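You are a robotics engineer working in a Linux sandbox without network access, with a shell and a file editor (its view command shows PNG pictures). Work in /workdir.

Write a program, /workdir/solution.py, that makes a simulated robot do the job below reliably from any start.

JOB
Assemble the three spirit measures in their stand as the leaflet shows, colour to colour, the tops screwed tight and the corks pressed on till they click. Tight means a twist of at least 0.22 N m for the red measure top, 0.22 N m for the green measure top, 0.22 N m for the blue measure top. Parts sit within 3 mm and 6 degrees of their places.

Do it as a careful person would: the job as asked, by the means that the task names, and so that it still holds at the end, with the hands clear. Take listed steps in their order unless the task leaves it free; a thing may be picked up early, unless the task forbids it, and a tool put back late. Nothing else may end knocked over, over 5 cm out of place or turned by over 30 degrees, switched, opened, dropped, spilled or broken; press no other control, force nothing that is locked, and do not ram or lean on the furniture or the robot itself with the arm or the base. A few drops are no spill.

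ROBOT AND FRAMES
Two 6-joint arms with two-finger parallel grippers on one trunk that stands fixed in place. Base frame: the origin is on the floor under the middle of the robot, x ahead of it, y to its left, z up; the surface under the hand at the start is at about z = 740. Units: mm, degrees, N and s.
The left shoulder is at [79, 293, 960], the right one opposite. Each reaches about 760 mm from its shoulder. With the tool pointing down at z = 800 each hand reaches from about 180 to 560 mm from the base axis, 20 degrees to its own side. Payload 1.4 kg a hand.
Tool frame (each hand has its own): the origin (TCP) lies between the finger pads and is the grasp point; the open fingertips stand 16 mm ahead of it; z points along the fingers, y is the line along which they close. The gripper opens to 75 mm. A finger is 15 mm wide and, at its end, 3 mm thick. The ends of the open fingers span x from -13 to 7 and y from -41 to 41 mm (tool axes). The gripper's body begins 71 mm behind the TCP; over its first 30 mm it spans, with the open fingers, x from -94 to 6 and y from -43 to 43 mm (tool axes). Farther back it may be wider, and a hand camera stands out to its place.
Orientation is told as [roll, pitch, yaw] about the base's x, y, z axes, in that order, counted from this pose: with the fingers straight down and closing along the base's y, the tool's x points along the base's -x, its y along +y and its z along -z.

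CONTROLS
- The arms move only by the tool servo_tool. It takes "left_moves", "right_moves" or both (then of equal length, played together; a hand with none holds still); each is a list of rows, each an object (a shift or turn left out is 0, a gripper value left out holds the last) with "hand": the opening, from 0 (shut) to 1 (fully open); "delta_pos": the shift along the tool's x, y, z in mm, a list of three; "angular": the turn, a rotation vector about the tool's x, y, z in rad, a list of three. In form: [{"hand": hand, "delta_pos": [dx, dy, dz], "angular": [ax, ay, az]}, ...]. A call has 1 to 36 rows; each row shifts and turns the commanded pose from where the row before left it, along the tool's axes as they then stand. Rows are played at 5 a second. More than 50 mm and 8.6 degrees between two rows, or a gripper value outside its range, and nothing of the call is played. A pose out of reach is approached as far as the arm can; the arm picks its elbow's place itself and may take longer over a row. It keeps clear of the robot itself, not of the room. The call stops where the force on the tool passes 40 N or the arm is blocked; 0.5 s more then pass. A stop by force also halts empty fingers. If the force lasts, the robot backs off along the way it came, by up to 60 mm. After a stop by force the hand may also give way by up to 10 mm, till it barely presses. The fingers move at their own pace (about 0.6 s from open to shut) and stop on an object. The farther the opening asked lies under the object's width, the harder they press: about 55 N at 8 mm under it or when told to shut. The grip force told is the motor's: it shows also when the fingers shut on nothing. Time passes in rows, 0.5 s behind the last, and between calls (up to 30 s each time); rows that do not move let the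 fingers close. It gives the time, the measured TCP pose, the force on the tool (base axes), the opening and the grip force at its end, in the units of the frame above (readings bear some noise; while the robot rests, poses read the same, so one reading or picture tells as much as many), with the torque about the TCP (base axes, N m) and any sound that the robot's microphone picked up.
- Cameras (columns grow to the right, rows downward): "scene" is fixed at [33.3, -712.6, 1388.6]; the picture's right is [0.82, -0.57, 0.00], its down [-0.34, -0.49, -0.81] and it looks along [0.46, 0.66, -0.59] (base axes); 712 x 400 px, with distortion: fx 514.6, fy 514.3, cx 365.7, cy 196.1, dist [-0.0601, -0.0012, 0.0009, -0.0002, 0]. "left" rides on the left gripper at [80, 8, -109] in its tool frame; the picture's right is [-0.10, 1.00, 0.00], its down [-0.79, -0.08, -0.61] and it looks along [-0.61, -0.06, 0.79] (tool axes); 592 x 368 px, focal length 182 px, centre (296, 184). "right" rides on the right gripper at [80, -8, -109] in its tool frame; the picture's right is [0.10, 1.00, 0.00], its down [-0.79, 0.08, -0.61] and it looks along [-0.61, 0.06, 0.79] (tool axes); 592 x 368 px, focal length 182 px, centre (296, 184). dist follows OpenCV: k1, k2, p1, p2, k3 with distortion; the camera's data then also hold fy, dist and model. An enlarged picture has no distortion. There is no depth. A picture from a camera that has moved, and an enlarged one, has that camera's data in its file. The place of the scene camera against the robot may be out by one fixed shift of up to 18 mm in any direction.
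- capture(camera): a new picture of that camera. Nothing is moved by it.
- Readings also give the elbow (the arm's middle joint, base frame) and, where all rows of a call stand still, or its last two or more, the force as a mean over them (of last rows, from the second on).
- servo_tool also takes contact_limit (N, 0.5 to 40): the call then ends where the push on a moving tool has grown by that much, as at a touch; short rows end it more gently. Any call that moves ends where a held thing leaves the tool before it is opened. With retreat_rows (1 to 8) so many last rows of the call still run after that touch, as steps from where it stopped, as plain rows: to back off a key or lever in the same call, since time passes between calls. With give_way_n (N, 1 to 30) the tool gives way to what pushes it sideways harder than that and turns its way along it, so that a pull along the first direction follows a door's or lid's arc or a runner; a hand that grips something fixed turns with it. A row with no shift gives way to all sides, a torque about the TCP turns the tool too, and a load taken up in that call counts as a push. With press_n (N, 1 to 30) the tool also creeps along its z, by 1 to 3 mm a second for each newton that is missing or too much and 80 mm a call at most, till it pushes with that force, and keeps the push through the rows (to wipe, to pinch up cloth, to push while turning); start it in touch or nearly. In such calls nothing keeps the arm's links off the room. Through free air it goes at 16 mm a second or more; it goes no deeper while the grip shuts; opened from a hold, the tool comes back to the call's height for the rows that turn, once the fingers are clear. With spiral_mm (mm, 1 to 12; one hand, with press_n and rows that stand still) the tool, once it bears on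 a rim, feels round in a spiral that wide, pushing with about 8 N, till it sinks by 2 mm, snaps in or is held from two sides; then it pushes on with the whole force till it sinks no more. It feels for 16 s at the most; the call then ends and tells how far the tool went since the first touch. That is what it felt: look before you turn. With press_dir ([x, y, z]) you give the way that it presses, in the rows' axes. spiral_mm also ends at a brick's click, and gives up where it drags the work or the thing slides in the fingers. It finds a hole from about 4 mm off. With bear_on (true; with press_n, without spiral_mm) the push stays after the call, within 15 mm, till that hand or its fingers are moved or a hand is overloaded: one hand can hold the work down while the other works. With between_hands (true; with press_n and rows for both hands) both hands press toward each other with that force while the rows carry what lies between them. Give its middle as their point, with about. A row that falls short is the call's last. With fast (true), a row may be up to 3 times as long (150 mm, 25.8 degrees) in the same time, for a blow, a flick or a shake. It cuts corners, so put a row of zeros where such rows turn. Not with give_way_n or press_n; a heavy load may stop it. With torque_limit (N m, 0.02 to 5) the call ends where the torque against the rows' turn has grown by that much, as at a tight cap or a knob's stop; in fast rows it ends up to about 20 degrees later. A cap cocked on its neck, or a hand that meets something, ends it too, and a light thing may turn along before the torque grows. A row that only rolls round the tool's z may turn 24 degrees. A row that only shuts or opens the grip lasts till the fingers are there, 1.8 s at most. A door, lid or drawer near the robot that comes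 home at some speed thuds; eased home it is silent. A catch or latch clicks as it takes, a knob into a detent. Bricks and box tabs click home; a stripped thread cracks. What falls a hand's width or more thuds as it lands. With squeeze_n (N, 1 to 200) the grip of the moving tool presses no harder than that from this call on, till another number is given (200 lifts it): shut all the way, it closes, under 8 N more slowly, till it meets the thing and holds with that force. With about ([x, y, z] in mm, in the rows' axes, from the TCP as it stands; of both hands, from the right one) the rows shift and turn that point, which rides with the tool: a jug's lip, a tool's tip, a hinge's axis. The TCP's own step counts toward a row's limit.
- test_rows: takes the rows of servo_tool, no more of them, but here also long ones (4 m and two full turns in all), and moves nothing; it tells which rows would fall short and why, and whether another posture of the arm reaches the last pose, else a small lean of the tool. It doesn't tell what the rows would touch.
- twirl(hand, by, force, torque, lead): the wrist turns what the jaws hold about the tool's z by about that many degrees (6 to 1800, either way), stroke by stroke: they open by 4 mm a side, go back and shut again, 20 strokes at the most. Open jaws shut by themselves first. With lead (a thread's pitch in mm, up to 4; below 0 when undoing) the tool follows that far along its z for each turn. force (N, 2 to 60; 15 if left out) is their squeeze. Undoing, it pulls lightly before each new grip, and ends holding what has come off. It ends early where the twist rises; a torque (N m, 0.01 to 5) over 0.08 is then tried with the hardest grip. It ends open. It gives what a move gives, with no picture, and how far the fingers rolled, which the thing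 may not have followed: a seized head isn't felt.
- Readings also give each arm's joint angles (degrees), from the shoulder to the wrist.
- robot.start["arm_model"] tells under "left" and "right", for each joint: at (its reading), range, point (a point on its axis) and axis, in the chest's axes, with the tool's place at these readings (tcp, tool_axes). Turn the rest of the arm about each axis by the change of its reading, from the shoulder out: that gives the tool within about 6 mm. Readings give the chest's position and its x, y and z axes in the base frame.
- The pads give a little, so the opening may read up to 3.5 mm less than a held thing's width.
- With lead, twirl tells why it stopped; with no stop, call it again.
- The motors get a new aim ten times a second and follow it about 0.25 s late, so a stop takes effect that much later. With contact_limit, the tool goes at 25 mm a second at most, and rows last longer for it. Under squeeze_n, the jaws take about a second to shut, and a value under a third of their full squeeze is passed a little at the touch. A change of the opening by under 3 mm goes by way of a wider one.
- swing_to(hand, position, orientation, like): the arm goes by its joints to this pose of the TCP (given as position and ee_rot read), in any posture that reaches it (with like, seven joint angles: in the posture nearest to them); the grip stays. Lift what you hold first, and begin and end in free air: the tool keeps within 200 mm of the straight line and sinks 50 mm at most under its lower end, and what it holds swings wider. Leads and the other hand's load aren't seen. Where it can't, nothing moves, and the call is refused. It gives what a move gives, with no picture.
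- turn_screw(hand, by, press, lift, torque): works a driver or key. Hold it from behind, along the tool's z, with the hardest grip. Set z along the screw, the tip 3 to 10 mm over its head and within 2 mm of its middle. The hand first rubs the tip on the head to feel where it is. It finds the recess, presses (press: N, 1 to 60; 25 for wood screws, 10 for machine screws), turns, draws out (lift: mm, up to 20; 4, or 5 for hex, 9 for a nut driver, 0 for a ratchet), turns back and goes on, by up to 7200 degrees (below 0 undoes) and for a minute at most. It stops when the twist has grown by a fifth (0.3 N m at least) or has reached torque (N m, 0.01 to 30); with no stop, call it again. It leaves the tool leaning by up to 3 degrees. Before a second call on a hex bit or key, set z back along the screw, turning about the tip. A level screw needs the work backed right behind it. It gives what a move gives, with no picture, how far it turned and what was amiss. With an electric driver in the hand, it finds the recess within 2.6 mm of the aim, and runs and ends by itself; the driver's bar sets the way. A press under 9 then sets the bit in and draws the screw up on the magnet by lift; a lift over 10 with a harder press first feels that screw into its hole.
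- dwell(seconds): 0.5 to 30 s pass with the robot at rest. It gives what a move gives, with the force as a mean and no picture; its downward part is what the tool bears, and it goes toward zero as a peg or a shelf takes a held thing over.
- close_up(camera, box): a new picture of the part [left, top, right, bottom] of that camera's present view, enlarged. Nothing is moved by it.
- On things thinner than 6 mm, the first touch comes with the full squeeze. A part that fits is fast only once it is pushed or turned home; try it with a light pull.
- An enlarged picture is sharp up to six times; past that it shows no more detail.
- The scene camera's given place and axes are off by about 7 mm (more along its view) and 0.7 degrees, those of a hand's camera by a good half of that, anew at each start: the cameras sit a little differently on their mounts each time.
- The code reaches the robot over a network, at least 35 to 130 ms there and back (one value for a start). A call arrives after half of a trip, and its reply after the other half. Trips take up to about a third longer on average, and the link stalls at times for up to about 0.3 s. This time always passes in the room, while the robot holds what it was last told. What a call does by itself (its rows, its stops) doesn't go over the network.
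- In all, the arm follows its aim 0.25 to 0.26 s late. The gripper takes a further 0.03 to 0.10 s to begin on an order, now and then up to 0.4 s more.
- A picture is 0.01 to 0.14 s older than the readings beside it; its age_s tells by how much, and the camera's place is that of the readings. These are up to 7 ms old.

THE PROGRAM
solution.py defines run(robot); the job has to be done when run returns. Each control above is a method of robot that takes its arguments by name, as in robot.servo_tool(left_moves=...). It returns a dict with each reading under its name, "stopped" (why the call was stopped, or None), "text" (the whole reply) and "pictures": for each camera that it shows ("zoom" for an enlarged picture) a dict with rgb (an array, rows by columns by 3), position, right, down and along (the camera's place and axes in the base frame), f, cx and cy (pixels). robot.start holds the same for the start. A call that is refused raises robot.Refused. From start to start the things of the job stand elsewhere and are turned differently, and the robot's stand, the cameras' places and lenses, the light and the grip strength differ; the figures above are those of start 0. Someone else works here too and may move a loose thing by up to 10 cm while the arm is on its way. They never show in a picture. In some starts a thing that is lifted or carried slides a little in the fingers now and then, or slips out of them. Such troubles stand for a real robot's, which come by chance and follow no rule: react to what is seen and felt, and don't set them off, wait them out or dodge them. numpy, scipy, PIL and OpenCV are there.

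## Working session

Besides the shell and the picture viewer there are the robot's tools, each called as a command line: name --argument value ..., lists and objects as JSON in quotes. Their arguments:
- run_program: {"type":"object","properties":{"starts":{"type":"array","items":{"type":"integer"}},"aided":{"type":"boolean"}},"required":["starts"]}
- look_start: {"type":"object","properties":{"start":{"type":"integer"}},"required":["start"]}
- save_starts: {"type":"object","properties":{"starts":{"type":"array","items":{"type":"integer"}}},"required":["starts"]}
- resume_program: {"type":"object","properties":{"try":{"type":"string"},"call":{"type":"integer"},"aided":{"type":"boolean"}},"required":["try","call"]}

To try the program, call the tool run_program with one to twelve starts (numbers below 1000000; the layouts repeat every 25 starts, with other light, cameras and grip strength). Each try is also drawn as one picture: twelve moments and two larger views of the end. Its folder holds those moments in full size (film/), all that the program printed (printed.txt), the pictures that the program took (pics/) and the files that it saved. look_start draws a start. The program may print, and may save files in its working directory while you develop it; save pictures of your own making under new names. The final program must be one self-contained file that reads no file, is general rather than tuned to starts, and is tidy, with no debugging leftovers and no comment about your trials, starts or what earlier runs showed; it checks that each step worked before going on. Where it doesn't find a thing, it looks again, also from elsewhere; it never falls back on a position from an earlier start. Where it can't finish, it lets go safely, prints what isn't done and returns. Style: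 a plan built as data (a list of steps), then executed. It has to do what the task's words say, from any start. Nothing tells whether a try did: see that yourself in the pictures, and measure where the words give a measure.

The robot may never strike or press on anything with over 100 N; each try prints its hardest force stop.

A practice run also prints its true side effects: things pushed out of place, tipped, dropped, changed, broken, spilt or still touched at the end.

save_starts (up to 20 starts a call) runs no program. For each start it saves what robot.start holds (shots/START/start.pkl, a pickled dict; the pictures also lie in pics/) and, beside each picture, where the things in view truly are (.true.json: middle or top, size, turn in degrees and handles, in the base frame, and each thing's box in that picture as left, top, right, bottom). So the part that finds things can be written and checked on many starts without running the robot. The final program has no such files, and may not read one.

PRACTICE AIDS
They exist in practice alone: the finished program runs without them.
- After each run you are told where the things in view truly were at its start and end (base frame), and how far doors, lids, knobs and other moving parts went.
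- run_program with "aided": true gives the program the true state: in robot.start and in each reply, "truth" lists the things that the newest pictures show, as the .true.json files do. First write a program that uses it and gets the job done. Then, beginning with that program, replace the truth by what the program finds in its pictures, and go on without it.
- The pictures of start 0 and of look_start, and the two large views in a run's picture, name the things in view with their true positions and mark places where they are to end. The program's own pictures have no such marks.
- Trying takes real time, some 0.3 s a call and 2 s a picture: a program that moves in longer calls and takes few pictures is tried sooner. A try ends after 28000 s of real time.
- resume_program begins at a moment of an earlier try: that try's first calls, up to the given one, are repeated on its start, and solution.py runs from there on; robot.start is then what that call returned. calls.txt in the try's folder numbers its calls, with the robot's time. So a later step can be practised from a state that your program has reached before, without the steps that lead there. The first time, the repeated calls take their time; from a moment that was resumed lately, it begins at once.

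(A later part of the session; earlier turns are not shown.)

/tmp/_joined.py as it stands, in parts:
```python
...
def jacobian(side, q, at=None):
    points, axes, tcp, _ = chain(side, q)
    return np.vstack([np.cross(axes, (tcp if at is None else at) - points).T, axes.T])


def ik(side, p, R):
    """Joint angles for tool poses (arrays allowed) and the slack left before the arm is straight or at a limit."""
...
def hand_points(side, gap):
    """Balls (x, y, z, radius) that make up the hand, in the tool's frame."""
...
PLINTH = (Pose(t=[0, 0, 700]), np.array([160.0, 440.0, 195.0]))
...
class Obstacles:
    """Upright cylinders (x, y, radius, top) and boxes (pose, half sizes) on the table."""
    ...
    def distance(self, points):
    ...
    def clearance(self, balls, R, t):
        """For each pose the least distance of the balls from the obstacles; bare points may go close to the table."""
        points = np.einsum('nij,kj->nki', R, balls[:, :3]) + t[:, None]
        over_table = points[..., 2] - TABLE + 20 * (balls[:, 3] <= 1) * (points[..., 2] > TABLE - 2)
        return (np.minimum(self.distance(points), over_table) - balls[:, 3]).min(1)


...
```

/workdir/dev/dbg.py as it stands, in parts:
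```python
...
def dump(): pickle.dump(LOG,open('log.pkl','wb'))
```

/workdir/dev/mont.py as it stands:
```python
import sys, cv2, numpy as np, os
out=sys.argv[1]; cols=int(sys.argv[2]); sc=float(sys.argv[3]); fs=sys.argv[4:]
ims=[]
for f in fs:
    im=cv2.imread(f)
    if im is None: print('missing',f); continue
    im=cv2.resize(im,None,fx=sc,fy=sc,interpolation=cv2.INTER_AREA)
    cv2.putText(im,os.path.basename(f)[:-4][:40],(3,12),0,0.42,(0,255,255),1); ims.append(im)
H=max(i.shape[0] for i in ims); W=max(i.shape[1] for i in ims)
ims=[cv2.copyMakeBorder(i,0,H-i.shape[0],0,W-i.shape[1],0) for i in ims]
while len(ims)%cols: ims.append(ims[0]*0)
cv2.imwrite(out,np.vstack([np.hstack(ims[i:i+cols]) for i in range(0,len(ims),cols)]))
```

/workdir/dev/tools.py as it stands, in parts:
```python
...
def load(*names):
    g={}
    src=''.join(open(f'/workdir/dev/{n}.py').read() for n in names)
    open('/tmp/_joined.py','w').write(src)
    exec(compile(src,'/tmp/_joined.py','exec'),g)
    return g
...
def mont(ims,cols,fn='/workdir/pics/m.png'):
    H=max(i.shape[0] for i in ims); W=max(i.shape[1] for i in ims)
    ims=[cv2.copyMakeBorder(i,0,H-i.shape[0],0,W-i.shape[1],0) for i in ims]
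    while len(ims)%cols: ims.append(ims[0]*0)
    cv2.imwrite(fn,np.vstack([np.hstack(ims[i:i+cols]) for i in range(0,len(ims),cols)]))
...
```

run_program --starts '[0,1,2,3,4,5,6,7,8,9,10,11]'

```text
start 0: the program crashed; ended at 11 s after 8 calls; force stops 0; side effects: none; picture: runs/008_start0/film.png
truly, at the start (base frame, mm): red measure body middle [551.0, 147.0, 781.0], turned 62.0 degrees; valve spool middle [398.0, -37.0, 750.0], turned -161.0 degrees; short sight glass middle [299.0, 213.0, 758.0], turned 167.0 degrees; green measure body middle [444.0, 307.0, 788.0], turned 127.0 degrees; valve spool middle [434.0, 190.0, 750.0], turned 124.0 degrees; medium sight glass middle [321.0, -67.0, 764.0], turned -39.0 degrees; blue measure body middle [592.0, 253.0, 797.0], turned -84.0 degrees; valve spool middle [634.0, 13.0, 750.0], turned -103.0 degrees; tall sight glass middle [621.0, -103.0, 774.0], turned 26.0 degrees; red measure top middle [507.0, -350.0, 757.0], turned 80.0 degrees; red collared cork middle [673.0, -212.0, 754.0], turned 45.0 degrees; green measure top middle [583.0, -461.0, 757.0], turned 41.0 degrees; green collared cork middle [622.0, -297.0, 754.0], turned 148.0 degrees; blue measure top middle [396.0, -251.0, 757.0], turned -26.0 degrees; blue collared cork middle [274.0, -191.0, 754.0], turned -133.0 degrees
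truly, at the end (base frame, mm): red measure body middle [551.0, 147.0, 781.0], turned 62.0 degrees; valve spool middle [398.0, -37.0, 750.0], turned -161.0 degrees; short sight glass middle [299.0, 213.0, 758.0], turned 167.0 degrees; green measure body middle [444.0, 307.0, 788.0], turned 127.0 degrees; valve spool middle [434.0, 190.0, 750.0], turned 124.0 degrees; medium sight glass middle [321.0, -67.0, 764.0], turned -39.0 degrees; blue measure body middle [592.0, 253.0, 797.0], turned -84.0 degrees; valve spool middle [634.0, 13.0, 750.0], turned -103.0 degrees; tall sight glass middle [621.0, -103.0, 774.0], turned 26.0 degrees; red measure top middle [507.0, -350.0, 757.0], turned 80.0 degrees; red collared cork middle [673.0, -212.0, 754.0], turned 45.0 degrees; green measure top middle [583.0, -461.0, 757.0], turned 41.0 degrees; green collared cork middle [622.0, -297.0, 754.0], turned 148.0 degrees; blue measure top middle [396.0, -251.0, 757.0], turned -26.0 degrees; blue collared cork middle [274.0, -191.0, 754.0], turned -133.0 degrees; leaflet middle [815.0, -143.0, 873.0], turned -90.0 degrees
Traceback (most recent call last):
  File "solution.py", line 1025, in run
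    cal=calibrate(arms,room)
  File "solution.py", line 1013, in calibrate
    pr=r[0]
       ~^^^
TypeError: 'NoneType' object is not subscriptable

start 1: the program ran to its end; ended at 115 s after 129 calls; force stops 0; side effects: none; picture: runs/008_start1/film.png
truly, at the start (base frame, mm): red measure body middle [436.0, 82.0, 781.0], turned 105.0 degrees; valve spool middle [433.0, -92.0, 750.0], turned -118.0 degrees; short sight glass middle [606.0, 101.0, 758.0], turned -113.0 degrees; green measure body middle [415.0, 277.0, 788.0], turned -13.0 degrees; valve spool middle [614.0, 18.0, 750.0], turned 90.0 degrees; medium sight glass middle [370.0, -225.0, 764.0], turned -32.0 degrees; blue measure body middle [341.0, 75.0, 797.0], turned -98.0 degrees; valve spool middle [643.0, -363.0, 750.0], turned -39.0 degrees; tall sight glass middle [773.0, 243.0, 774.0], turned 36.0 degrees; red measure top middle [398.0, -315.0, 757.0], turned -105.0 degrees; red collared cork middle [645.0, -435.0, 754.0], turned 134.0 degrees; green measure top middle [478.0, -285.0, 757.0], turned 8.0 degrees; green collared cork middle [423.0, -397.0, 754.0], turned 167.0 degrees; blue measure top middle [556.0, -354.0, 757.0], turned -158.0 degrees; blue collared cork middle [636.0, -133.0, 754.0], turned -61.0 degrees
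truly, at the end (base frame, mm): red measure body middle [436.0, 82.0, 781.0], turned 105.0 degrees; valve spool middle [433.0, -92.0, 750.0], turned -118.0 degrees; short sight glass middle [606.0, 101.0, 758.0], turned -113.0 degrees; green measure body middle [415.0, 277.0, 788.0], turned -13.0 degrees; valve spool middle [614.0, 18.0, 750.0], turned 90.0 degrees; medium sight glass middle [370.0, -225.0, 764.0], turned -32.0 degrees; blue measure body middle [341.0, 75.0, 797.0], turned -98.0 degrees; valve spool middle [643.0, -363.0, 750.0], turned -39.0 degrees; tall sight glass middle [773.0, 243.0, 774.0], turned 36.0 degrees; red measure top middle [398.0, -315.0, 757.0], turned -105.0 degrees; red collared cork middle [645.0, -435.0, 754.0], turned 134.0 degrees; green measure top middle [478.0, -285.0, 757.0], turned 8.0 degrees; green collared cork middle [423.0, -397.0, 754.0], turned 167.0 degrees; blue measure top middle [556.0, -354.0, 757.0], turned -158.0 degrees; blue collared cork middle [636.0, -133.0, 754.0], turned -61.0 degrees

start 2: the program ran to its end; ended at 114 s after 129 calls; force stops 0; side effects: none; picture: runs/008_start2/film.png
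truly, at the start (base frame, mm): red measure body middle [649.0, 62.0, 781.0], turned 50.0 degrees; valve spool middle [661.0, 373.0, 750.0], turned -76.0 degrees; short sight glass middle [620.0, 190.0, 758.0], turned -163.0 degrees; green measure body middle [467.0, 220.0, 788.0], turned 68.0 degrees; valve spool middle [395.0, 138.0, 750.0], turned 53.0 degrees; medium sight glass middle [349.0, -15.0, 764.0], turned 5.0 degrees; blue measure body middle [307.0, 181.0, 797.0], turned 106.0 degrees; valve spool middle [441.0, 302.0, 750.0], turned 65.0 degrees; tall sight glass middle [387.0, 389.0, 774.0], turned -98.0 degrees; red measure top middle [700.0, -357.0, 757.0], turned 121.0 degrees; red collared cork middle [424.0, 52.0, 754.0], turned -50.0 degrees; green measure top middle [567.0, -274.0, 757.0], turned 168.0 degrees; green collared cork middle [425.0, -290.0, 754.0], turned 58.0 degrees; blue measure top middle [429.0, -151.0, 757.0], turned 140.0 degrees; blue collared cork middle [625.0, -128.0, 754.0], turned 66.0 degrees
truly, at the end (base frame, mm): red measure body middle [649.0, 62.0, 781.0], turned 50.0 degrees; valve spool middle [661.0, 373.0, 750.0], turned -76.0 degrees; short sight glass middle [620.0, 190.0, 758.0], turned -163.0 degrees; green measure body middle [467.0, 220.0, 788.0], turned 68.0 degrees; valve spool middle [395.0, 138.0, 750.0], turned 53.0 degrees; medium sight glass middle [349.0, -15.0, 764.0], turned 5.0 degrees; blue measure body middle [307.0, 181.0, 797.0], turned 106.0 degrees; valve spool middle [441.0, 302.0, 750.0], turned 65.0 degrees; tall sight glass middle [387.0, 389.0, 774.0], turned -98.0 degrees; red measure top middle [700.0, -357.0, 757.0], turned 121.0 degrees; red collared cork middle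 [424.0, 52.0, 754.0], turned -50.0 degrees; green measure top middle [567.0, -274.0, 757.0], turned 168.0 degrees; green collared cork middle [425.0, -290.0, 754.0], turned 58.0 degrees; blue measure top middle [429.0, -151.0, 757.0], turned 140.0 degrees; blue collared cork middle [625.0, -128.0, 754.0], turned 66.0 degrees; pink pane middle [424.0, -778.0, 750.0], turned -54.0 degrees

start 3: the program ran to its end; ended at 121 s after 130 calls; force stops 0; side effects: none; picture: runs/008_start3/film.png
truly, at the start (base frame, mm): red measure body middle [444.0, 65.0, 781.0], turned 53.0 degrees; valve spool middle [379.0, 123.0, 750.0], turned 97.0 degrees; short sight glass middle [275.0, 171.0, 758.0], turned 120.0 degrees; green measure body middle [496.0, 250.0, 788.0], turned -130.0 degrees; valve spool middle [620.0, -5.0, 750.0], turned 175.0 degrees; medium sight glass middle [480.0, 349.0, 764.0], turned -159.0 degrees; blue measure body middle [687.0, 173.0, 797.0], turned -116.0 degrees; valve spool middle [509.0, -374.0, 750.0], turned -152.0 degrees; tall sight glass middle [440.0, -161.0, 774.0], turned -67.0 degrees; red measure top middle [505.0, -437.0, 757.0], turned -136.0 degrees; red collared cork middle [632.0, -435.0, 754.0], turned 12.0 degrees; green measure top middle [627.0, -328.0, 757.0], turned -83.0 degrees; green collared cork middle [437.0, -491.0, 754.0], turned 40.0 degrees; blue measure top middle [591.0, -603.0, 757.0], turned 132.0 degrees; blue collared cork middle [633.0, -157.0, 754.0], turned -156.0 degrees; scrap tray middle [510.0, 715.0, 753.0], turned -90.0 degrees
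truly, at the end (base frame, mm): red measure body middle [444.0, 65.0, 781.0], turned 53.0 degrees; valve spool middle [379.0, 123.0, 750.0], turned 97.0 degrees; short sight glass middle [275.0, 171.0, 758.0], turned 120.0 degrees; green measure body middle [496.0, 250.0, 788.0], turned -130.0 degrees; valve spool middle [620.0, -5.0, 750.0], turned 175.0 degrees; blue measure body middle [687.0, 173.0, 797.0], turned -116.0 degrees; valve spool middle [509.0, -374.0, 750.0], turned -152.0 degrees; tall sight glass middle [440.0, -161.0, 774.0], turned -67.0 degrees; red measure top middle [505.0, -437.0, 757.0], turned -136.0 degrees; red collared cork middle [632.0, -435.0, 754.0], turned 12.0 degrees; green measure top middle [627.0, -328.0, 757.0], turned -83.0 degrees; green collared cork middle [437.0, -491.0, 754.0], turned 40.0 degrees; blue measure top middle [591.0, -603.0, 757.0], turned 132.0 degrees; blue collared cork middle [633.0, -157.0, 754.0], turned -156.0 degrees

start 4: the program ran to its end; ended at 114 s after 129 calls; force stops 0; side effects: none; picture: runs/008_start4/film.png
truly, at the start (base frame, mm): red measure body middle [627.0, 93.0, 781.0], turned 127.0 degrees; valve spool middle [669.0, -15.0, 750.0], turned 59.0 degrees; short sight glass middle [615.0, 223.0, 758.0], turned -180.0 degrees; green measure body middle [483.0, 394.0, 788.0], turned 130.0 degrees; valve spool middle [471.0, 46.0, 750.0], turned 142.0 degrees; medium sight glass middle [301.0, -99.0, 764.0], turned 23.0 degrees; blue measure body middle [400.0, 239.0, 797.0], turned 144.0 degrees; valve spool middle [628.0, -87.0, 750.0], turned -165.0 degrees; tall sight glass middle [460.0, 152.0, 774.0], turned 61.0 degrees; red measure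 top middle [501.0, -331.0, 757.0], turned 9.0 degrees; red collared cork middle [737.0, -369.0, 754.0], turned -118.0 degrees; green measure top middle [444.0, -521.0, 757.0], turned -130.0 degrees; green collared cork middle [364.0, -114.0, 754.0], turned 5.0 degrees; blue measure top middle [601.0, -446.0, 757.0], turned 156.0 degrees; blue collared cork middle [355.0, -217.0, 754.0], turned 151.0 degrees
truly, at the end (base frame, mm): red measure body middle [627.0, 93.0, 781.0], turned 127.0 degrees; valve spool middle [669.0, -15.0, 750.0], turned 59.0 degrees; short sight glass middle [615.0, 223.0, 758.0], turned -180.0 degrees; green measure body middle [483.0, 394.0, 788.0], turned 130.0 degrees; medium sight glass middle [301.0, -99.0, 764.0], turned 23.0 degrees; blue measure body middle [400.0, 239.0, 797.0], turned 144.0 degrees; valve spool middle [628.0, -87.0, 750.0], turned -165.0 degrees; tall sight glass middle [460.0, 152.0, 774.0], turned 61.0 degrees; red measure top middle [501.0, -331.0, 757.0], turned 9.0 degrees; red collared cork middle [737.0, -369.0, 754.0], turned -118.0 degrees; green measure top middle [444.0, -521.0, 757.0], turned -130.0 degrees; green collared cork middle [364.0, -114.0, 754.0], turned 5.0 degrees; blue measure top middle [601.0, -446.0, 757.0], turned 156.0 degrees; blue collared cork middle [355.0, -217.0, 754.0], turned 151.0 degrees

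start 5: the program ran to its end; ended at 117 s after 129 calls; force stops 0; side effects: none; picture: runs/008_start5/film.png
truly, at the start (base frame, mm): red measure body middle [503.0, 406.0, 781.0], turned -31.0 degrees; valve spool middle [669.0, 192.0, 750.0], turned 44.0 degrees; short sight glass middle [560.0, 564.0, 758.0], turned -56.0 degrees; green measure body middle [619.0, 384.0, 788.0], turned -98.0 degrees; valve spool middle [404.0, 115.0, 750.0], turned -22.0 degrees; medium sight glass middle [646.0, 280.0, 764.0], turned 134.0 degrees; blue measure body middle [444.0, 202.0, 797.0], turned -97.0 degrees; valve spool middle [656.0, -131.0, 750.0], turned 66.0 degrees; tall sight glass middle [544.0, 259.0, 774.0], turned 70.0 degrees; red measure top middle [521.0, -469.0, 757.0], turned -178.0 degrees; red collared cork middle [490.0, -260.0, 754.0], turned 131.0 degrees; green measure top middle [637.0, 53.0, 757.0], turned -155.0 degrees; green collared cork middle [364.0, 13.0, 754.0], turned -43.0 degrees; blue measure top middle [753.0, -220.0, 757.0], turned -94.0 degrees; blue collared cork middle [516.0, -171.0, 754.0], turned 80.0 degrees; pink pane middle [424.0, -728.0, 750.0], turned -54.0 degrees
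truly, at the end (base frame, mm): red measure body middle [503.0, 406.0, 781.0], turned -31.0 degrees; valve spool middle [669.0, 192.0, 750.0], turned 44.0 degrees; short sight glass middle [560.0, 564.0, 758.0], turned -56.0 degrees; green measure body middle [619.0, 384.0, 788.0], turned -98.0 degrees; valve spool middle [404.0, 115.0, 750.0], turned -22.0 degrees; medium sight glass middle [646.0, 280.0, 764.0], turned 134.0 degrees; blue measure body middle [444.0, 202.0, 797.0], turned -97.0 degrees; valve spool middle [656.0, -131.0, 750.0], turned 66.0 degrees; tall sight glass middle [544.0, 259.0, 774.0], turned 70.0 degrees; red measure top middle [521.0, -469.0, 757.0], turned -178.0 degrees; red collared cork middle [490.0, -260.0, 754.0], turned 131.0 degrees; green measure top middle [637.0, 53.0, 757.0], turned -155.0 degrees; green collared cork middle [364.0, 13.0, 754.0], turned -43.0 degrees; blue measure top middle [753.0, -220.0, 757.0], turned -94.0 degrees; blue collared cork middle [516.0, -171.0, 754.0], turned 80.0 degrees; pink pane middle [424.0, -728.0, 750.0], turned -54.0 degrees

start 6: the program ran to its end; ended at 127 s after 130 calls; force stops 0; side effects: none; picture: runs/008_start6/film.png
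truly, at the start (base frame, mm): red measure body middle [703.0, 183.0, 781.0], turned 121.0 degrees; valve spool middle [311.0, -116.0, 750.0], turned -18.0 degrees; short sight glass middle [558.0, 249.0, 758.0], turned 56.0 degrees; green measure body middle [481.0, 400.0, 788.0], turned -131.0 degrees; valve spool middle [340.0, -8.0, 750.0], turned -35.0 degrees; medium sight glass middle [434.0, 42.0, 764.0], turned -86.0 degrees; blue measure body middle [303.0, 132.0, 797.0], turned 157.0 degrees; valve spool middle [410.0, 265.0, 750.0], turned -17.0 degrees; tall sight glass middle [409.0, 168.0, 774.0], turned -41.0 degrees; red measure top middle [456.0, -466.0, 757.0], turned 67.0 degrees; red collared cork middle [358.0, -420.0, 754.0], turned -35.0 degrees; green measure top middle [431.0, -167.0, 757.0], turned -131.0 degrees; green collared cork middle [548.0, -285.0, 754.0], turned -16.0 degrees; blue measure top middle [787.0, -454.0, 757.0], turned 109.0 degrees; blue collared cork middle [349.0, -62.0, 754.0], turned 81.0 degrees
truly, at the end (base frame, mm): red measure body middle [703.0, 183.0, 781.0], turned 121.0 degrees; valve spool middle [311.0, -116.0, 750.0], turned -18.0 degrees; short sight glass middle [558.0, 249.0, 758.0], turned 56.0 degrees; green measure body middle [481.0, 400.0, 788.0], turned -131.0 degrees; valve spool middle [340.0, -8.0, 750.0], turned -35.0 degrees; medium sight glass middle [434.0, 42.0, 764.0], turned -86.0 degrees; blue measure body middle [303.0, 132.0, 797.0], turned 157.0 degrees; valve spool middle [410.0, 265.0, 750.0], turned -17.0 degrees; tall sight glass middle [409.0, 168.0, 774.0], turned -41.0 degrees; red measure top middle [456.0, -466.0, 757.0], turned 67.0 degrees; red collared cork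 middle [358.0, -420.0, 754.0], turned -35.0 degrees; green measure top middle [431.0, -167.0, 757.0], turned -131.0 degrees; green collared cork middle [548.0, -285.0, 754.0], turned -16.0 degrees; blue measure top middle [787.0, -454.0, 757.0], turned 109.0 degrees; blue collared cork middle [349.0, -62.0, 754.0], turned 81.0 degrees

start 7: the program ran to its end; ended at 120 s after 130 calls; force stops 0; side effects: none; picture: runs/008_start7/film.png
truly, at the start (base frame, mm): red measure body middle [398.0, 134.0, 781.0], turned 102.0 degrees; valve spool middle [503.0, 194.0, 750.0], turned 23.0 degrees; short sight glass middle [459.0, -48.0, 758.0], turned -45.0 degrees; green measure body middle [761.0, 261.0, 788.0], turned -165.0 degrees; valve spool middle [446.0, -167.0, 750.0], turned 136.0 degrees; medium sight glass middle [383.0, -71.0, 764.0], turned -114.0 degrees; blue measure body middle [580.0, 166.0, 797.0], turned 171.0 degrees; valve spool middle [667.0, -216.0, 750.0], turned -79.0 degrees; tall sight glass middle [568.0, 293.0, 774.0], turned -82.0 degrees; red measure top middle [482.0, -525.0, 757.0], turned 178.0 degrees; red collared cork middle [386.0, -233.0, 754.0], turned 116.0 degrees; green measure top middle [544.0, -337.0, 757.0], turned 4.0 degrees; green collared cork middle [614.0, -142.0, 754.0], turned -82.0 degrees; blue measure top middle [460.0, -266.0, 757.0], turned -67.0 degrees; blue collared cork middle [603.0, -22.0, 754.0], turned 135.0 degrees; scrap tray middle [510.0, 765.0, 753.0], turned -90.0 degrees
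truly, at the end (base frame, mm): red measure body middle [398.0, 134.0, 781.0], turned 102.0 degrees; valve spool middle [503.0, 194.0, 750.0], turned 23.0 degrees; short sight glass middle [459.0, -48.0, 758.0], turned -45.0 degrees; green measure body middle [761.0, 261.0, 788.0], turned -165.0 degrees; valve spool middle [446.0, -167.0, 750.0], turned 136.0 degrees; medium sight glass middle [383.0, -71.0, 764.0], turned -114.0 degrees; blue measure body middle [580.0, 166.0, 797.0], turned 171.0 degrees; valve spool middle [667.0, -216.0, 750.0], turned -79.0 degrees; tall sight glass middle [568.0, 293.0, 774.0], turned -82.0 degrees; red measure top middle [482.0, -525.0, 757.0], turned 178.0 degrees; red collared cork middle [386.0, -233.0, 754.0], turned 116.0 degrees; green measure top middle [544.0, -337.0, 757.0], turned 4.0 degrees; green collared cork middle [614.0, -142.0, 754.0], turned -82.0 degrees; blue measure top middle [460.0, -266.0, 757.0], turned -67.0 degrees; blue collared cork middle [603.0, -22.0, 754.0], turned 135.0 degrees

start 8: the program ran to its end; ended at 114 s after 129 calls; force stops 0; side effects: none; picture: runs/008_start8/film.png
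truly, at the start (base frame, mm): red measure body middle [697.0, 389.0, 781.0], turned -118.0 degrees; valve spool middle [652.0, 69.0, 750.0], turned 151.0 degrees; short sight glass middle [473.0, 217.0, 758.0], turned 91.0 degrees; green measure body middle [320.0, 464.0, 788.0], turned -86.0 degrees; valve spool middle [394.0, 339.0, 750.0], turned -83.0 degrees; medium sight glass middle [413.0, 400.0, 764.0], turned -151.0 degrees; blue measure body middle [487.0, 319.0, 797.0], turned -41.0 degrees; valve spool middle [447.0, 25.0, 750.0], turned 172.0 degrees; tall sight glass middle [325.0, 129.0, 774.0], turned -58.0 degrees; red measure top middle [613.0, -188.0, 757.0], turned -47.0 degrees; red collared cork middle [424.0, 134.0, 754.0], turned -101.0 degrees; green measure top middle [484.0, -367.0, 757.0], turned 13.0 degrees; green collared cork middle [384.0, -190.0, 754.0], turned -95.0 degrees; blue measure top middle [449.0, -72.0, 757.0], turned -28.0 degrees; blue collared cork middle [460.0, -266.0, 754.0], turned 170.0 degrees; pink pane middle [424.0, -728.0, 750.0], turned -54.0 degrees
truly, at the end (base frame, mm): red measure body middle [697.0, 389.0, 781.0], turned -118.0 degrees; valve spool middle [652.0, 69.0, 750.0], turned 151.0 degrees; short sight glass middle [473.0, 217.0, 758.0], turned 91.0 degrees; green measure body middle [320.0, 464.0, 788.0], turned -86.0 degrees; valve spool middle [394.0, 339.0, 750.0], turned -83.0 degrees; medium sight glass middle [413.0, 400.0, 764.0], turned -151.0 degrees; blue measure body middle [487.0, 319.0, 797.0], turned -41.0 degrees; valve spool middle [447.0, 25.0, 750.0], turned 172.0 degrees; tall sight glass middle [325.0, 129.0, 774.0], turned -58.0 degrees; red measure top middle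 [613.0, -188.0, 757.0], turned -47.0 degrees; red collared cork middle [424.0, 134.0, 754.0], turned -101.0 degrees; green measure top middle [484.0, -367.0, 757.0], turned 13.0 degrees; green collared cork middle [384.0, -190.0, 754.0], turned -95.0 degrees; blue measure top middle [449.0, -72.0, 757.0], turned -28.0 degrees; blue collared cork middle [460.0, -266.0, 754.0], turned 170.0 degrees; pink pane middle [424.0, -728.0, 750.0], turned -54.0 degrees

start 9: the program ran to its end; ended at 118 s after 129 calls; force stops 0; side effects: none; picture: runs/008_start9/film.png
truly, at the start (base frame, mm): red measure body middle [472.0, 236.0, 781.0], turned 111.0 degrees; valve spool middle [392.0, 136.0, 750.0], turned -88.0 degrees; short sight glass middle [457.0, 495.0, 758.0], turned -41.0 degrees; green measure body middle [555.0, 417.0, 788.0], turned -17.0 degrees; valve spool middle [333.0, -233.0, 750.0], turned -11.0 degrees; medium sight glass middle [431.0, 344.0, 764.0], turned 123.0 degrees; blue measure body middle [432.0, -8.0, 797.0], turned 27.0 degrees; valve spool middle [617.0, 93.0, 750.0], turned 119.0 degrees; tall sight glass middle [571.0, 216.0, 774.0], turned 1.0 degrees; red measure top middle [661.0, -382.0, 757.0], turned 168.0 degrees; red collared cork middle [382.0, -153.0, 754.0], turned 145.0 degrees; green measure top middle [250.0, -312.0, 757.0], turned -43.0 degrees; green collared cork middle [421.0, -245.0, 754.0], turned 91.0 degrees; blue measure top middle [631.0, -98.0, 757.0], turned -178.0 degrees; blue collared cork middle [541.0, -279.0, 754.0], turned -172.0 degrees; pink pane middle [424.0, -778.0, 750.0], turned -54.0 degrees
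truly, at the end (base frame, mm): red measure body middle [472.0, 236.0, 781.0], turned 111.0 degrees; valve spool middle [392.0, 136.0, 750.0], turned -88.0 degrees; short sight glass middle [457.0, 495.0, 758.0], turned -41.0 degrees; green measure body middle [555.0, 417.0, 788.0], turned -17.0 degrees; valve spool middle [333.0, -233.0, 750.0], turned -11.0 degrees; medium sight glass middle [431.0, 344.0, 764.0], turned 123.0 degrees; blue measure body middle [432.0, -8.0, 797.0], turned 27.0 degrees; valve spool middle [617.0, 93.0, 750.0], turned 119.0 degrees; tall sight glass middle [571.0, 216.0, 774.0], turned 1.0 degrees; red measure top middle [661.0, -382.0, 757.0], turned 168.0 degrees; red collared cork middle [382.0, -153.0, 754.0], turned 145.0 degrees; green measure top middle [250.0, -312.0, 757.0], turned -43.0 degrees; green collared cork middle [421.0, -245.0, 754.0], turned 91.0 degrees; blue measure top middle [631.0, -98.0, 757.0], turned -178.0 degrees; blue collared cork middle [541.0, -279.0, 754.0], turned -172.0 degrees; pink pane middle [424.0, -778.0, 750.0], turned -54.0 degrees

start 10: the program ran to its end; ended at 116 s after 130 calls; force stops 0; side effects: none; picture: runs/008_start10/film.png
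truly, at the start (base frame, mm): red measure body middle [671.0, 274.0, 781.0], turned -31.0 degrees; valve spool middle [459.0, -273.0, 750.0], turned 16.0 degrees; short sight glass middle [259.0, -38.0, 758.0], turned 175.0 degrees; green measure body middle [397.0, 167.0, 788.0], turned -147.0 degrees; valve spool middle [452.0, -220.0, 750.0], turned 132.0 degrees; medium sight glass middle [438.0, -37.0, 764.0], turned -79.0 degrees; blue measure body middle [448.0, 309.0, 797.0], turned -39.0 degrees; valve spool middle [382.0, 31.0, 750.0], turned 152.0 degrees; tall sight glass middle [649.0, 78.0, 774.0], turned -59.0 degrees; red measure top middle [614.0, -337.0, 757.0], turned 102.0 degrees; red collared cork middle [466.0, -140.0, 754.0], turned 52.0 degrees; green measure top middle [421.0, -412.0, 757.0], turned 11.0 degrees; green collared cork middle [341.0, -182.0, 754.0], turned 120.0 degrees; blue measure top middle [646.0, -80.0, 757.0], turned -17.0 degrees; blue collared cork middle [656.0, -151.0, 754.0], turned -35.0 degrees
truly, at the end (base frame, mm): red measure body middle [671.0, 274.0, 781.0], turned -31.0 degrees; valve spool middle [459.0, -273.0, 750.0], turned 16.0 degrees; short sight glass middle [259.0, -38.0, 758.0], turned 175.0 degrees; green measure body middle [397.0, 167.0, 788.0], turned -147.0 degrees; valve spool middle [452.0, -220.0, 750.0], turned 132.0 degrees; medium sight glass middle [438.0, -37.0, 764.0], turned -79.0 degrees; blue measure body middle [448.0, 309.0, 797.0], turned -39.0 degrees; valve spool middle [382.0, 31.0, 750.0], turned 152.0 degrees; tall sight glass middle [649.0, 78.0, 774.0], turned -59.0 degrees; red measure top middle [614.0, -337.0, 757.0], turned 102.0 degrees; red collared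 cork middle [466.0, -140.0, 754.0], turned 52.0 degrees; green measure top middle [421.0, -412.0, 757.0], turned 11.0 degrees; green collared cork middle [341.0, -182.0, 754.0], turned 120.0 degrees; blue measure top middle [646.0, -80.0, 757.0], turned -17.0 degrees; blue collared cork middle [656.0, -151.0, 754.0], turned -35.0 degrees

start 11: the program ran to its end; ended at 124 s after 130 calls; force stops 0; side effects: none; picture: runs/008_start11/film.png
truly, at the start (base frame, mm): red measure body middle [604.0, 421.0, 781.0], turned 36.0 degrees; valve spool middle [548.0, 73.0, 750.0], turned -71.0 degrees; short sight glass middle [467.0, 380.0, 758.0], turned -89.0 degrees; green measure body middle [437.0, 229.0, 788.0], turned 4.0 degrees; valve spool middle [460.0, -329.0, 750.0], turned -100.0 degrees; medium sight glass middle [680.0, -34.0, 764.0], turned -65.0 degrees; blue measure body middle [465.0, 68.0, 797.0], turned 77.0 degrees; valve spool middle [510.0, -426.0, 750.0], turned 108.0 degrees; tall sight glass middle [659.0, 186.0, 774.0], turned 95.0 degrees; red measure top middle [263.0, -190.0, 757.0], turned 91.0 degrees; red collared cork middle [396.0, -279.0, 754.0], turned -43.0 degrees; green measure top middle [688.0, -112.0, 757.0], turned 76.0 degrees; green collared cork middle [508.0, -222.0, 754.0], turned 92.0 degrees; blue measure top middle [417.0, -157.0, 757.0], turned -16.0 degrees; blue collared cork middle [707.0, -512.0, 754.0], turned -71.0 degrees
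truly, at the end (base frame, mm): red measure body middle [604.0, 421.0, 781.0], turned 36.0 degrees; valve spool middle [548.0, 73.0, 750.0], turned -71.0 degrees; green measure body middle [437.0, 229.0, 788.0], turned 4.0 degrees; valve spool middle [460.0, -329.0, 750.0], turned -100.0 degrees; medium sight glass middle [680.0, -34.0, 764.0], turned -65.0 degrees; blue measure body middle [465.0, 68.0, 797.0], turned 77.0 degrees; valve spool middle [510.0, -426.0, 750.0], turned 108.0 degrees; tall sight glass middle [659.0, 186.0, 774.0], turned 95.0 degrees; red measure top middle [263.0, -190.0, 757.0], turned 91.0 degrees; red collared cork middle [396.0, -279.0, 754.0], turned -43.0 degrees; green measure top middle [688.0, -112.0, 757.0], turned 76.0 degrees; green collared cork middle [508.0, -222.0, 754.0], turned 92.0 degrees; blue measure top middle [417.0, -157.0, 757.0], turned -16.0 degrees; blue collared cork middle [707.0, -512.0, 754.0], turned -71.0 degrees
```

```bash
cd /workdir; cat runs/008_start1/out.txt; for s in 0 2 3 4 5 6 7 8 9 10 11; do echo "== $s: $(grep -o 'sup [0-9.]*' runs/008_start$s/out.txt | cut -c6- | tr '\n' ' ') $(grep -h 'fingers\|stopped\|no route' runs/008_start$s/out.txt | tr '\n' ' ') $(tail -1 runs/008_start$s/out.txt)"; done; ls runs/008_start0/pics; python3 dev/mont.py pics/m.png 2 1 runs/008_start0/pics/00[5-9]_zoom.png
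```

```text
left 34
fingers [-0.18  2.63 -6.43]
(array([553.08, -91.31, 734.04]), ('red', 'green', 'blue'))
left [435.51  42.25 974.64] [-34.  41. -41. -14.   0.   1.] sup 0.74 [-2.22  2.65  3.61] [ 0.99 -0.49  0.51] 1.9
left [366.19  82.88 919.55] [-35.  -6.  47. -91.   0.   0.] sup 0.72 [ 0.56 -0.01  1.32] [0.19 0.08 0.46] 2.4
left [332.1  -99.78 919.55] [-67.  41. -22. -28. -49. -78.] sup 0.70 [ 1.18 -0.69  1.43] [-0.01 -0.09 -0.11] 1.7
left [528.02 174.18 919.55] [ -3.  42. -23. -28.  49.  78.] sup 0.64 [2.61 1.74 2.71] [-0.56 -0.3   0.21] 2.4
left [453.59 117.2  955.07] [-18.  15.   9. -56.  25.  35.] sup 0.74 [-0.79 -1.84 -0.63] [-0.21  0.17 -0.16] 2.0
left [361.99 -10.76 955.07] [-52.  14.   9. -56. -25. -34.] sup 0.76 [0.68 0.59 0.47] [-0.04  0.04  0.09] 2.2
right 42
fingers [-3.01 -2.07 -1.9 ]
(array([546.4 , -97.58, 736.14]), ('red', 'green', 'blue'))
right [ 426.38 -153.74  967.41] [ 22.  23. -12. -26.  -0.  -1.] sup 0.77 [-0.5   0.13 -1.58] [0.34 2.07 0.15] 2.0
right [356.32   7.38 912.32] [ 59.  31.  -4. -31.  50.  85.] sup 0.77 [3.3  2.7  5.98] [ 0.06 -0.9   0.55] 3.5
right [ 349.89 -178.32  912.32] [ 23. -20.  60. -90.  -0.  -0.] sup 0.77 [0.31 0.29 0.84] [ 0.06  0.04 -0.13] 3.9
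right [ 488.   -302.62  912.32] [-14.  31.  -4. -31. -50. -85.] sup 0.76 [1.05 1.48 1.22] [ 0.59 -0.02  0.04] 4.6
right [366.15 -86.01 947.84] [ 43.   3.  24. -58.  27.  38.] sup 0.76 [ 0.66 -0.36 -0.33] [ 0.01 -0.06  0.07] 2.7
right [ 427.74 -230.82  947.84] [  3.   3.  24. -58. -27. -38.] sup 0.79 [-0.32  0.5   0.29] [0.08 0.05 0.09] 1.5
[  7.46 -85.98  -1.88   0.74] [ 1.04 -0.28  1.08 -1.14  1.   -0.98 -0.17 -2.88  6.3  -0.11  0.13 -0.05] [ 0.58 -0.13  0.55 -2.38 -0.04 -2.87  2.39  2.45  1.5   0.25  0.27 -0.11] 80.8
[0.7  0.98 0.61 0.68 0.24 0.56]
== 0:  fingers [-0.56  2.55  3.58]  None
== 2: .77 .78 .78 .72 .80 .79 .76 .79 .71 .80 .77 .78  fingers [ 0.85 -6.41 -4.89] fingers [-1.15  3.43  1.62]  [0.8  0.98 0.73 1.06 0.3  0.79]
== 3: .57 .81 .72 .71 .81 .79 .84 .77 .78 .78 .79 .80  fingers [-1.93 -0.81 -7.36] fingers [-2.12  0.77 -0.77]  [0.95 3.   0.76 0.82 0.53 0.59]
== 4: .82 .84 .77 .74 .80 .83 .84 .78 .80 .76 .79 .79  fingers [ 4.3  -5.86  0.23] fingers [ 1.67 -2.87 -2.7 ]  [0.67 0.94 0.64 0.51 0.38 0.55]
== 5: .77 .81 .80 .75 .81 .79 .82 .85 .73 .83 .83 .83  fingers [ 1.9  -2.54 -2.47] fingers [-4.05  2.46  1.79]  [0.77 0.99 0.73 0.78 0.28 0.56]
== 6: .77 .79 .73 .73 .79 .79 .79 .79 .79 .74 .80 .80  fingers [-2.06  0.24  0.33] fingers [-1.55 -0.69 -5.28]  [0.89 0.96 0.8  0.76 0.3  0.59]
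== 7: .81 .81 .75 .73 .80 .81 .75 .71 .72 .70 .74 .67  fingers [-1.03 -6.15  4.11] fingers [0.07 3.57 0.88]  [0.79 1.19 0.69 0.55 0.47 0.72]
== 8: .75 .74 .74 .72 .80 .75 .73 .78 .68 .76 .76 .76  fingers [-1.38 -0.05 -0.77] fingers [-8.91  0.31  4.47]  [0.67 0.92 0.56 0.47 0.6  0.59]
== 9: .81 .75 .75 .75 .81 .77 .73 .70 .68 .74 .71 .76  fingers [ 9.35 -0.41 -5.27] fingers [-5.07 -1.67 -0.2 ]  [0.81 1.06 0.65 0.71 0.64 0.61]
== 10: .75 .74 .64 .67 .76 .74 .80 .74 .75 .75 .72 .77  fingers [-2.76 -3.11  0.57] fingers [-2.41 -1.53 -8.25]  [0.84 0.93 0.71 0.56 0.34 0.62]
== 11: .76 .71 .68 .69 .77 .79 .78 .77 .78 .75 .77 .78  fingers [-1.27 -4.59 -2.43] fingers [ 1.06 -2.09  0.03]  [0.91 1.37 0.68 0.45 0.44 0.61]
000_left.json
000_left.png
000_right.json
000_right.png
000_scene.json
000_scene.png
007_zoom.json
007_zoom.png
008_zoom.json
008_zoom.png
010_zoom.json
010_zoom.png
```

View /workdir/pics/m.png

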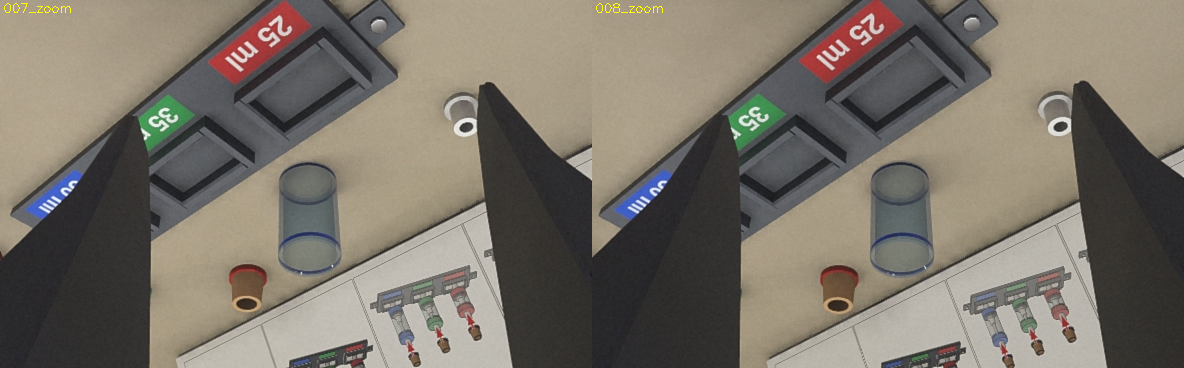

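```bash
cd /workdir && cat >> dev/tools.py <<'E'
ALL=[os.path.basename(f)[:-3] for f in sorted(glob.glob('/workdir/dev/[a-z]_*.py'))]
def unpack(g,d): return g['View'](d['rgb'],g['Pose'](d['R'],d['t']),d['f'],*d['c'])
E
cat > a1.py <<'E'
import sys; sys.path.insert(0,'/workdir/dev')
from tools import *
g=load(*ALL); globals().update(g)
import collections,re
K=[];T=[]
for s in range(1,12):
    L=pickle.load(open(f'runs/008_start{s}/log.pkl','rb'))
    for l in L:
        if l[0]=='K': K+=l[1]
        if l[0]=='test': T+=l[1]
D=[];Q=[]
for side,q,aim,F,M in K:
    J=jacobian(side,q); J[:3]/=1000; Q.append(J.T@np.r_[F,M]); D.append(aim-q)
D=np.array(D);Q=np.array(Q)
for j in range(6): k=np.polyfit(D[:,j],Q[:,j],1); print(j,k,np.std(Q[:,j]-np.polyval(k,D[:,j])),np.degrees(D[:,j].std()))
c=collections.Counter(re.sub(r'[-\d.]+','#',t[2])[:330] for t in T)
for k,v in c.most_common(8): print(v,k)
pickle.dump(T,open('test.pkl','wb'))
L=pickle.load(open(f'runs/008_start5/log.pkl','rb'))
mont([cv2.resize(l[2]['rgb'][::-1,::-1,::-1],None,fx=.7,fy=.7) for l in L if l[0] in('tile','wide')][:12],4)
print([round(l[2]['f']) for l in L if l[0] in('tile',)])
E
python3 a1.py
```

```text
0 [-26.11   0.01] 0.16887605929491442 0.41687055910757553
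1 [53.52 -0.57] 0.39961438656478515 0.26159075646339247
2 [-44.93   0.52] 0.3777823720276442 0.8901287856459182
3 [-34.08   0.56] 0.26845703487120676 0.8212455277995305
4 [ 4.06 -0.01] 0.10581355088143309 0.5982544818343497
5 [-5.5  0. ] 0.0344620460645413 0.6674432203155204
580 every row is in reach
49 left hand would fall short: row # (row #: the arm would meet the robot's body; short by # mm and # degrees; no clear posture reaches the last pose from here; it does with the tool turned by [#, #, #] degrees about the base axes)
31 left hand would fall short: row # (row #: the arm would meet the robot's body; short by # mm and # degrees; no clear posture reaches the last pose from here)
[352, 341, 357, 418, 395, 415, 636, 596, 557, 361, 344, 355, 442, 407, 400, 655, 613, 566]
```

View /workdir/pics/m.png

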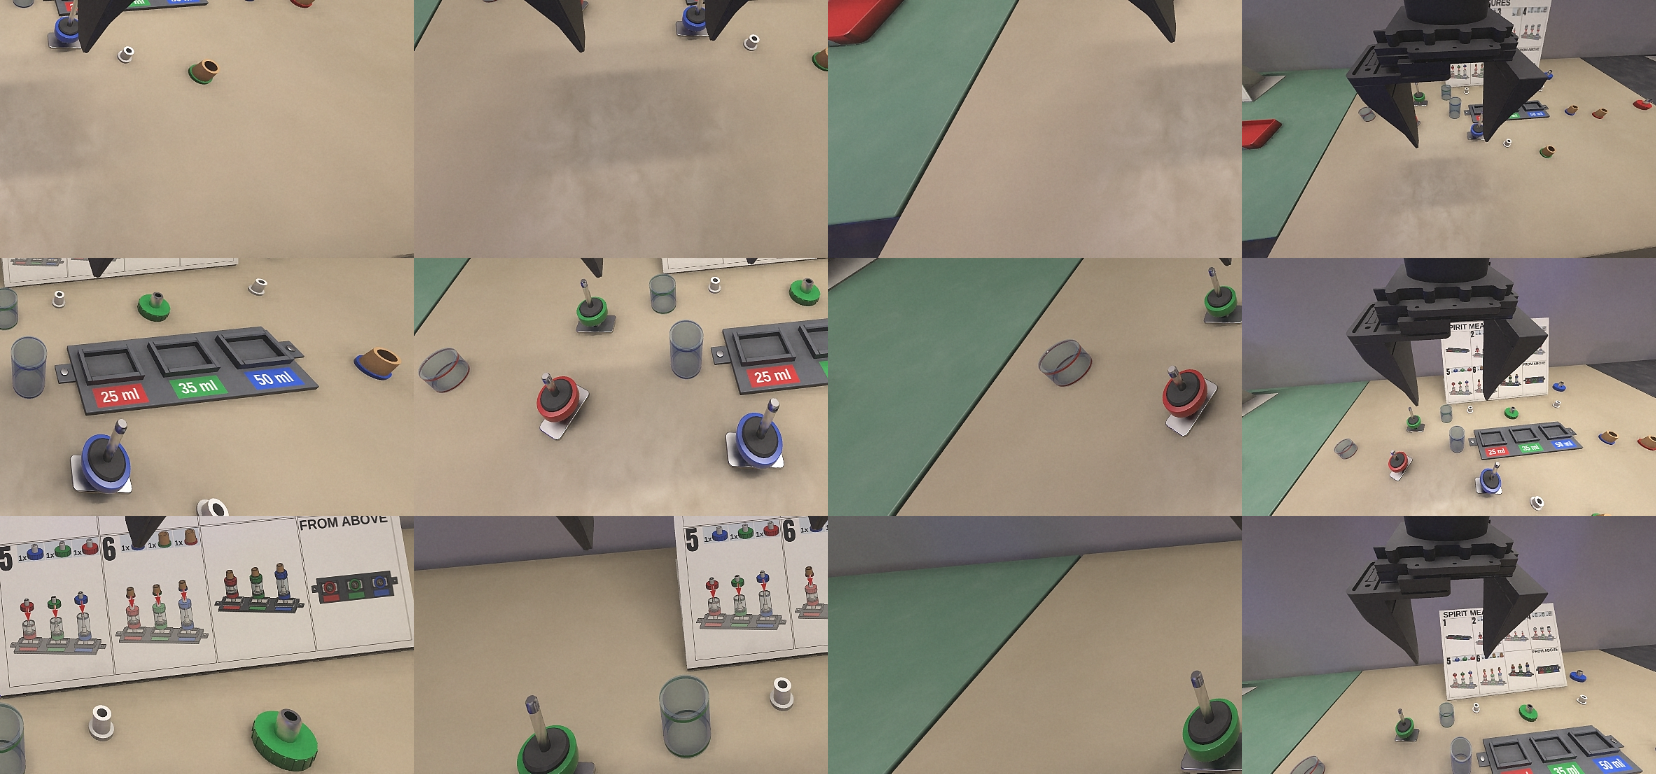

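```bash
cd /workdir && cat > a2.py <<'E'
import sys; sys.path.insert(0,'/workdir/dev')
from tools import *
g=load(*ALL); globals().update(g)
T=pickle.load(open('test.pkl','rb'))
R=np.array([t[0] for t in T]); t=np.array([t[1] for t in T]); bad=np.array(['short' in x[2] for x in T])
B=hand_points('left',75); c=Obstacles([],[PLINTH]).clearance(B+[0,0,0,0],R,t+[0,0,0]) 
pts=np.einsum('nij,kj->nki',R,B[:,:3])+t[:,None]
c=(Obstacles([],[PLINTH]).distance(pts)-B[:,3]).min(1)
base=(np.hypot(pts[...,0]-60,pts[...,1]-300)-B[:,3]).min(1)
q,_=ik('left',t,R); q=np.degrees(q)
print('bad: clear',np.sort(c[bad]).round()[::-1][:30]); print('ok: clear',np.sort(c[~bad]).round()[:30])
for i in np.flatnonzero(bad&(c>-5)): print(t[i].round(),q[i].round(),round(c[i]),round(base[i]),T[i][2][78:110])
print(np.sort(base[~bad&(c>0)])[:10].round(), np.sort(q[~bad,2])[-10:].round())
E
python3 a2.py
```

```text
bad: clear [ 46.  23.  17.   2.   1.  -2.  -2.  -5.  -6.  -6.  -7.  -7.  -7.  -8.  -9.  -9.  -9.  -9. -12. -14. -14. -15. -15. -15. -15. -16. -18. -18. -18. -19.]
ok: clear [-36. -29. -28. -26. -22. -21. -21. -19. -16. -14. -14. -13. -12. -12. -12.  -9.  -9.  -8.  -6.  -6.  -6.  -6.  -5.  -5.  -5.  -5.  -4.  -4.  -3.  -3.]
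[194. 379. 891.] [ 18. -49.  66. -45. -19. -32.] -5 36  short by 58.0 mm and 18.0 degre
[181. 142. 928.] [-60. -45.  59. -52. -13. -17.] 17 42  short by 73.0 mm and 16.0 degre
[220. 427. 777.] [ 46.   5.  62. -72.  24.  78.] -2 132  short by 5.0 mm and 1.0 degrees
[188. 357. 932.] [ 24. -31.  47. -27.   1.   6.] 23 18  short by 22.0 mm and 3.0 degree
[192. 380. 914.] [-12. -33.  60. -25. -23.  85.] 2 54  short by 8.0 mm and 4.0 degrees
[ 180. -124.  851.] [-67.  58. -39. -11.   8. -49.] -2 381  short by 13.0 mm and 1.0 degree
[229. 365. 885.] [ 22. -25.  56. -48.   4.  13.] 46 53  short by 10.0 mm and 1.0 degree
[194. 315. 797.] [  4.  -2.  63. -61.  -0.   7.] 1 35  short by 47.0 mm and 2.0 degree
[40. 54. 57. 60. 68. 70. 71. 75. 78. 79.] [66. 66. 66. 67. 67. 67. 68. 68. 72. 72.]
```

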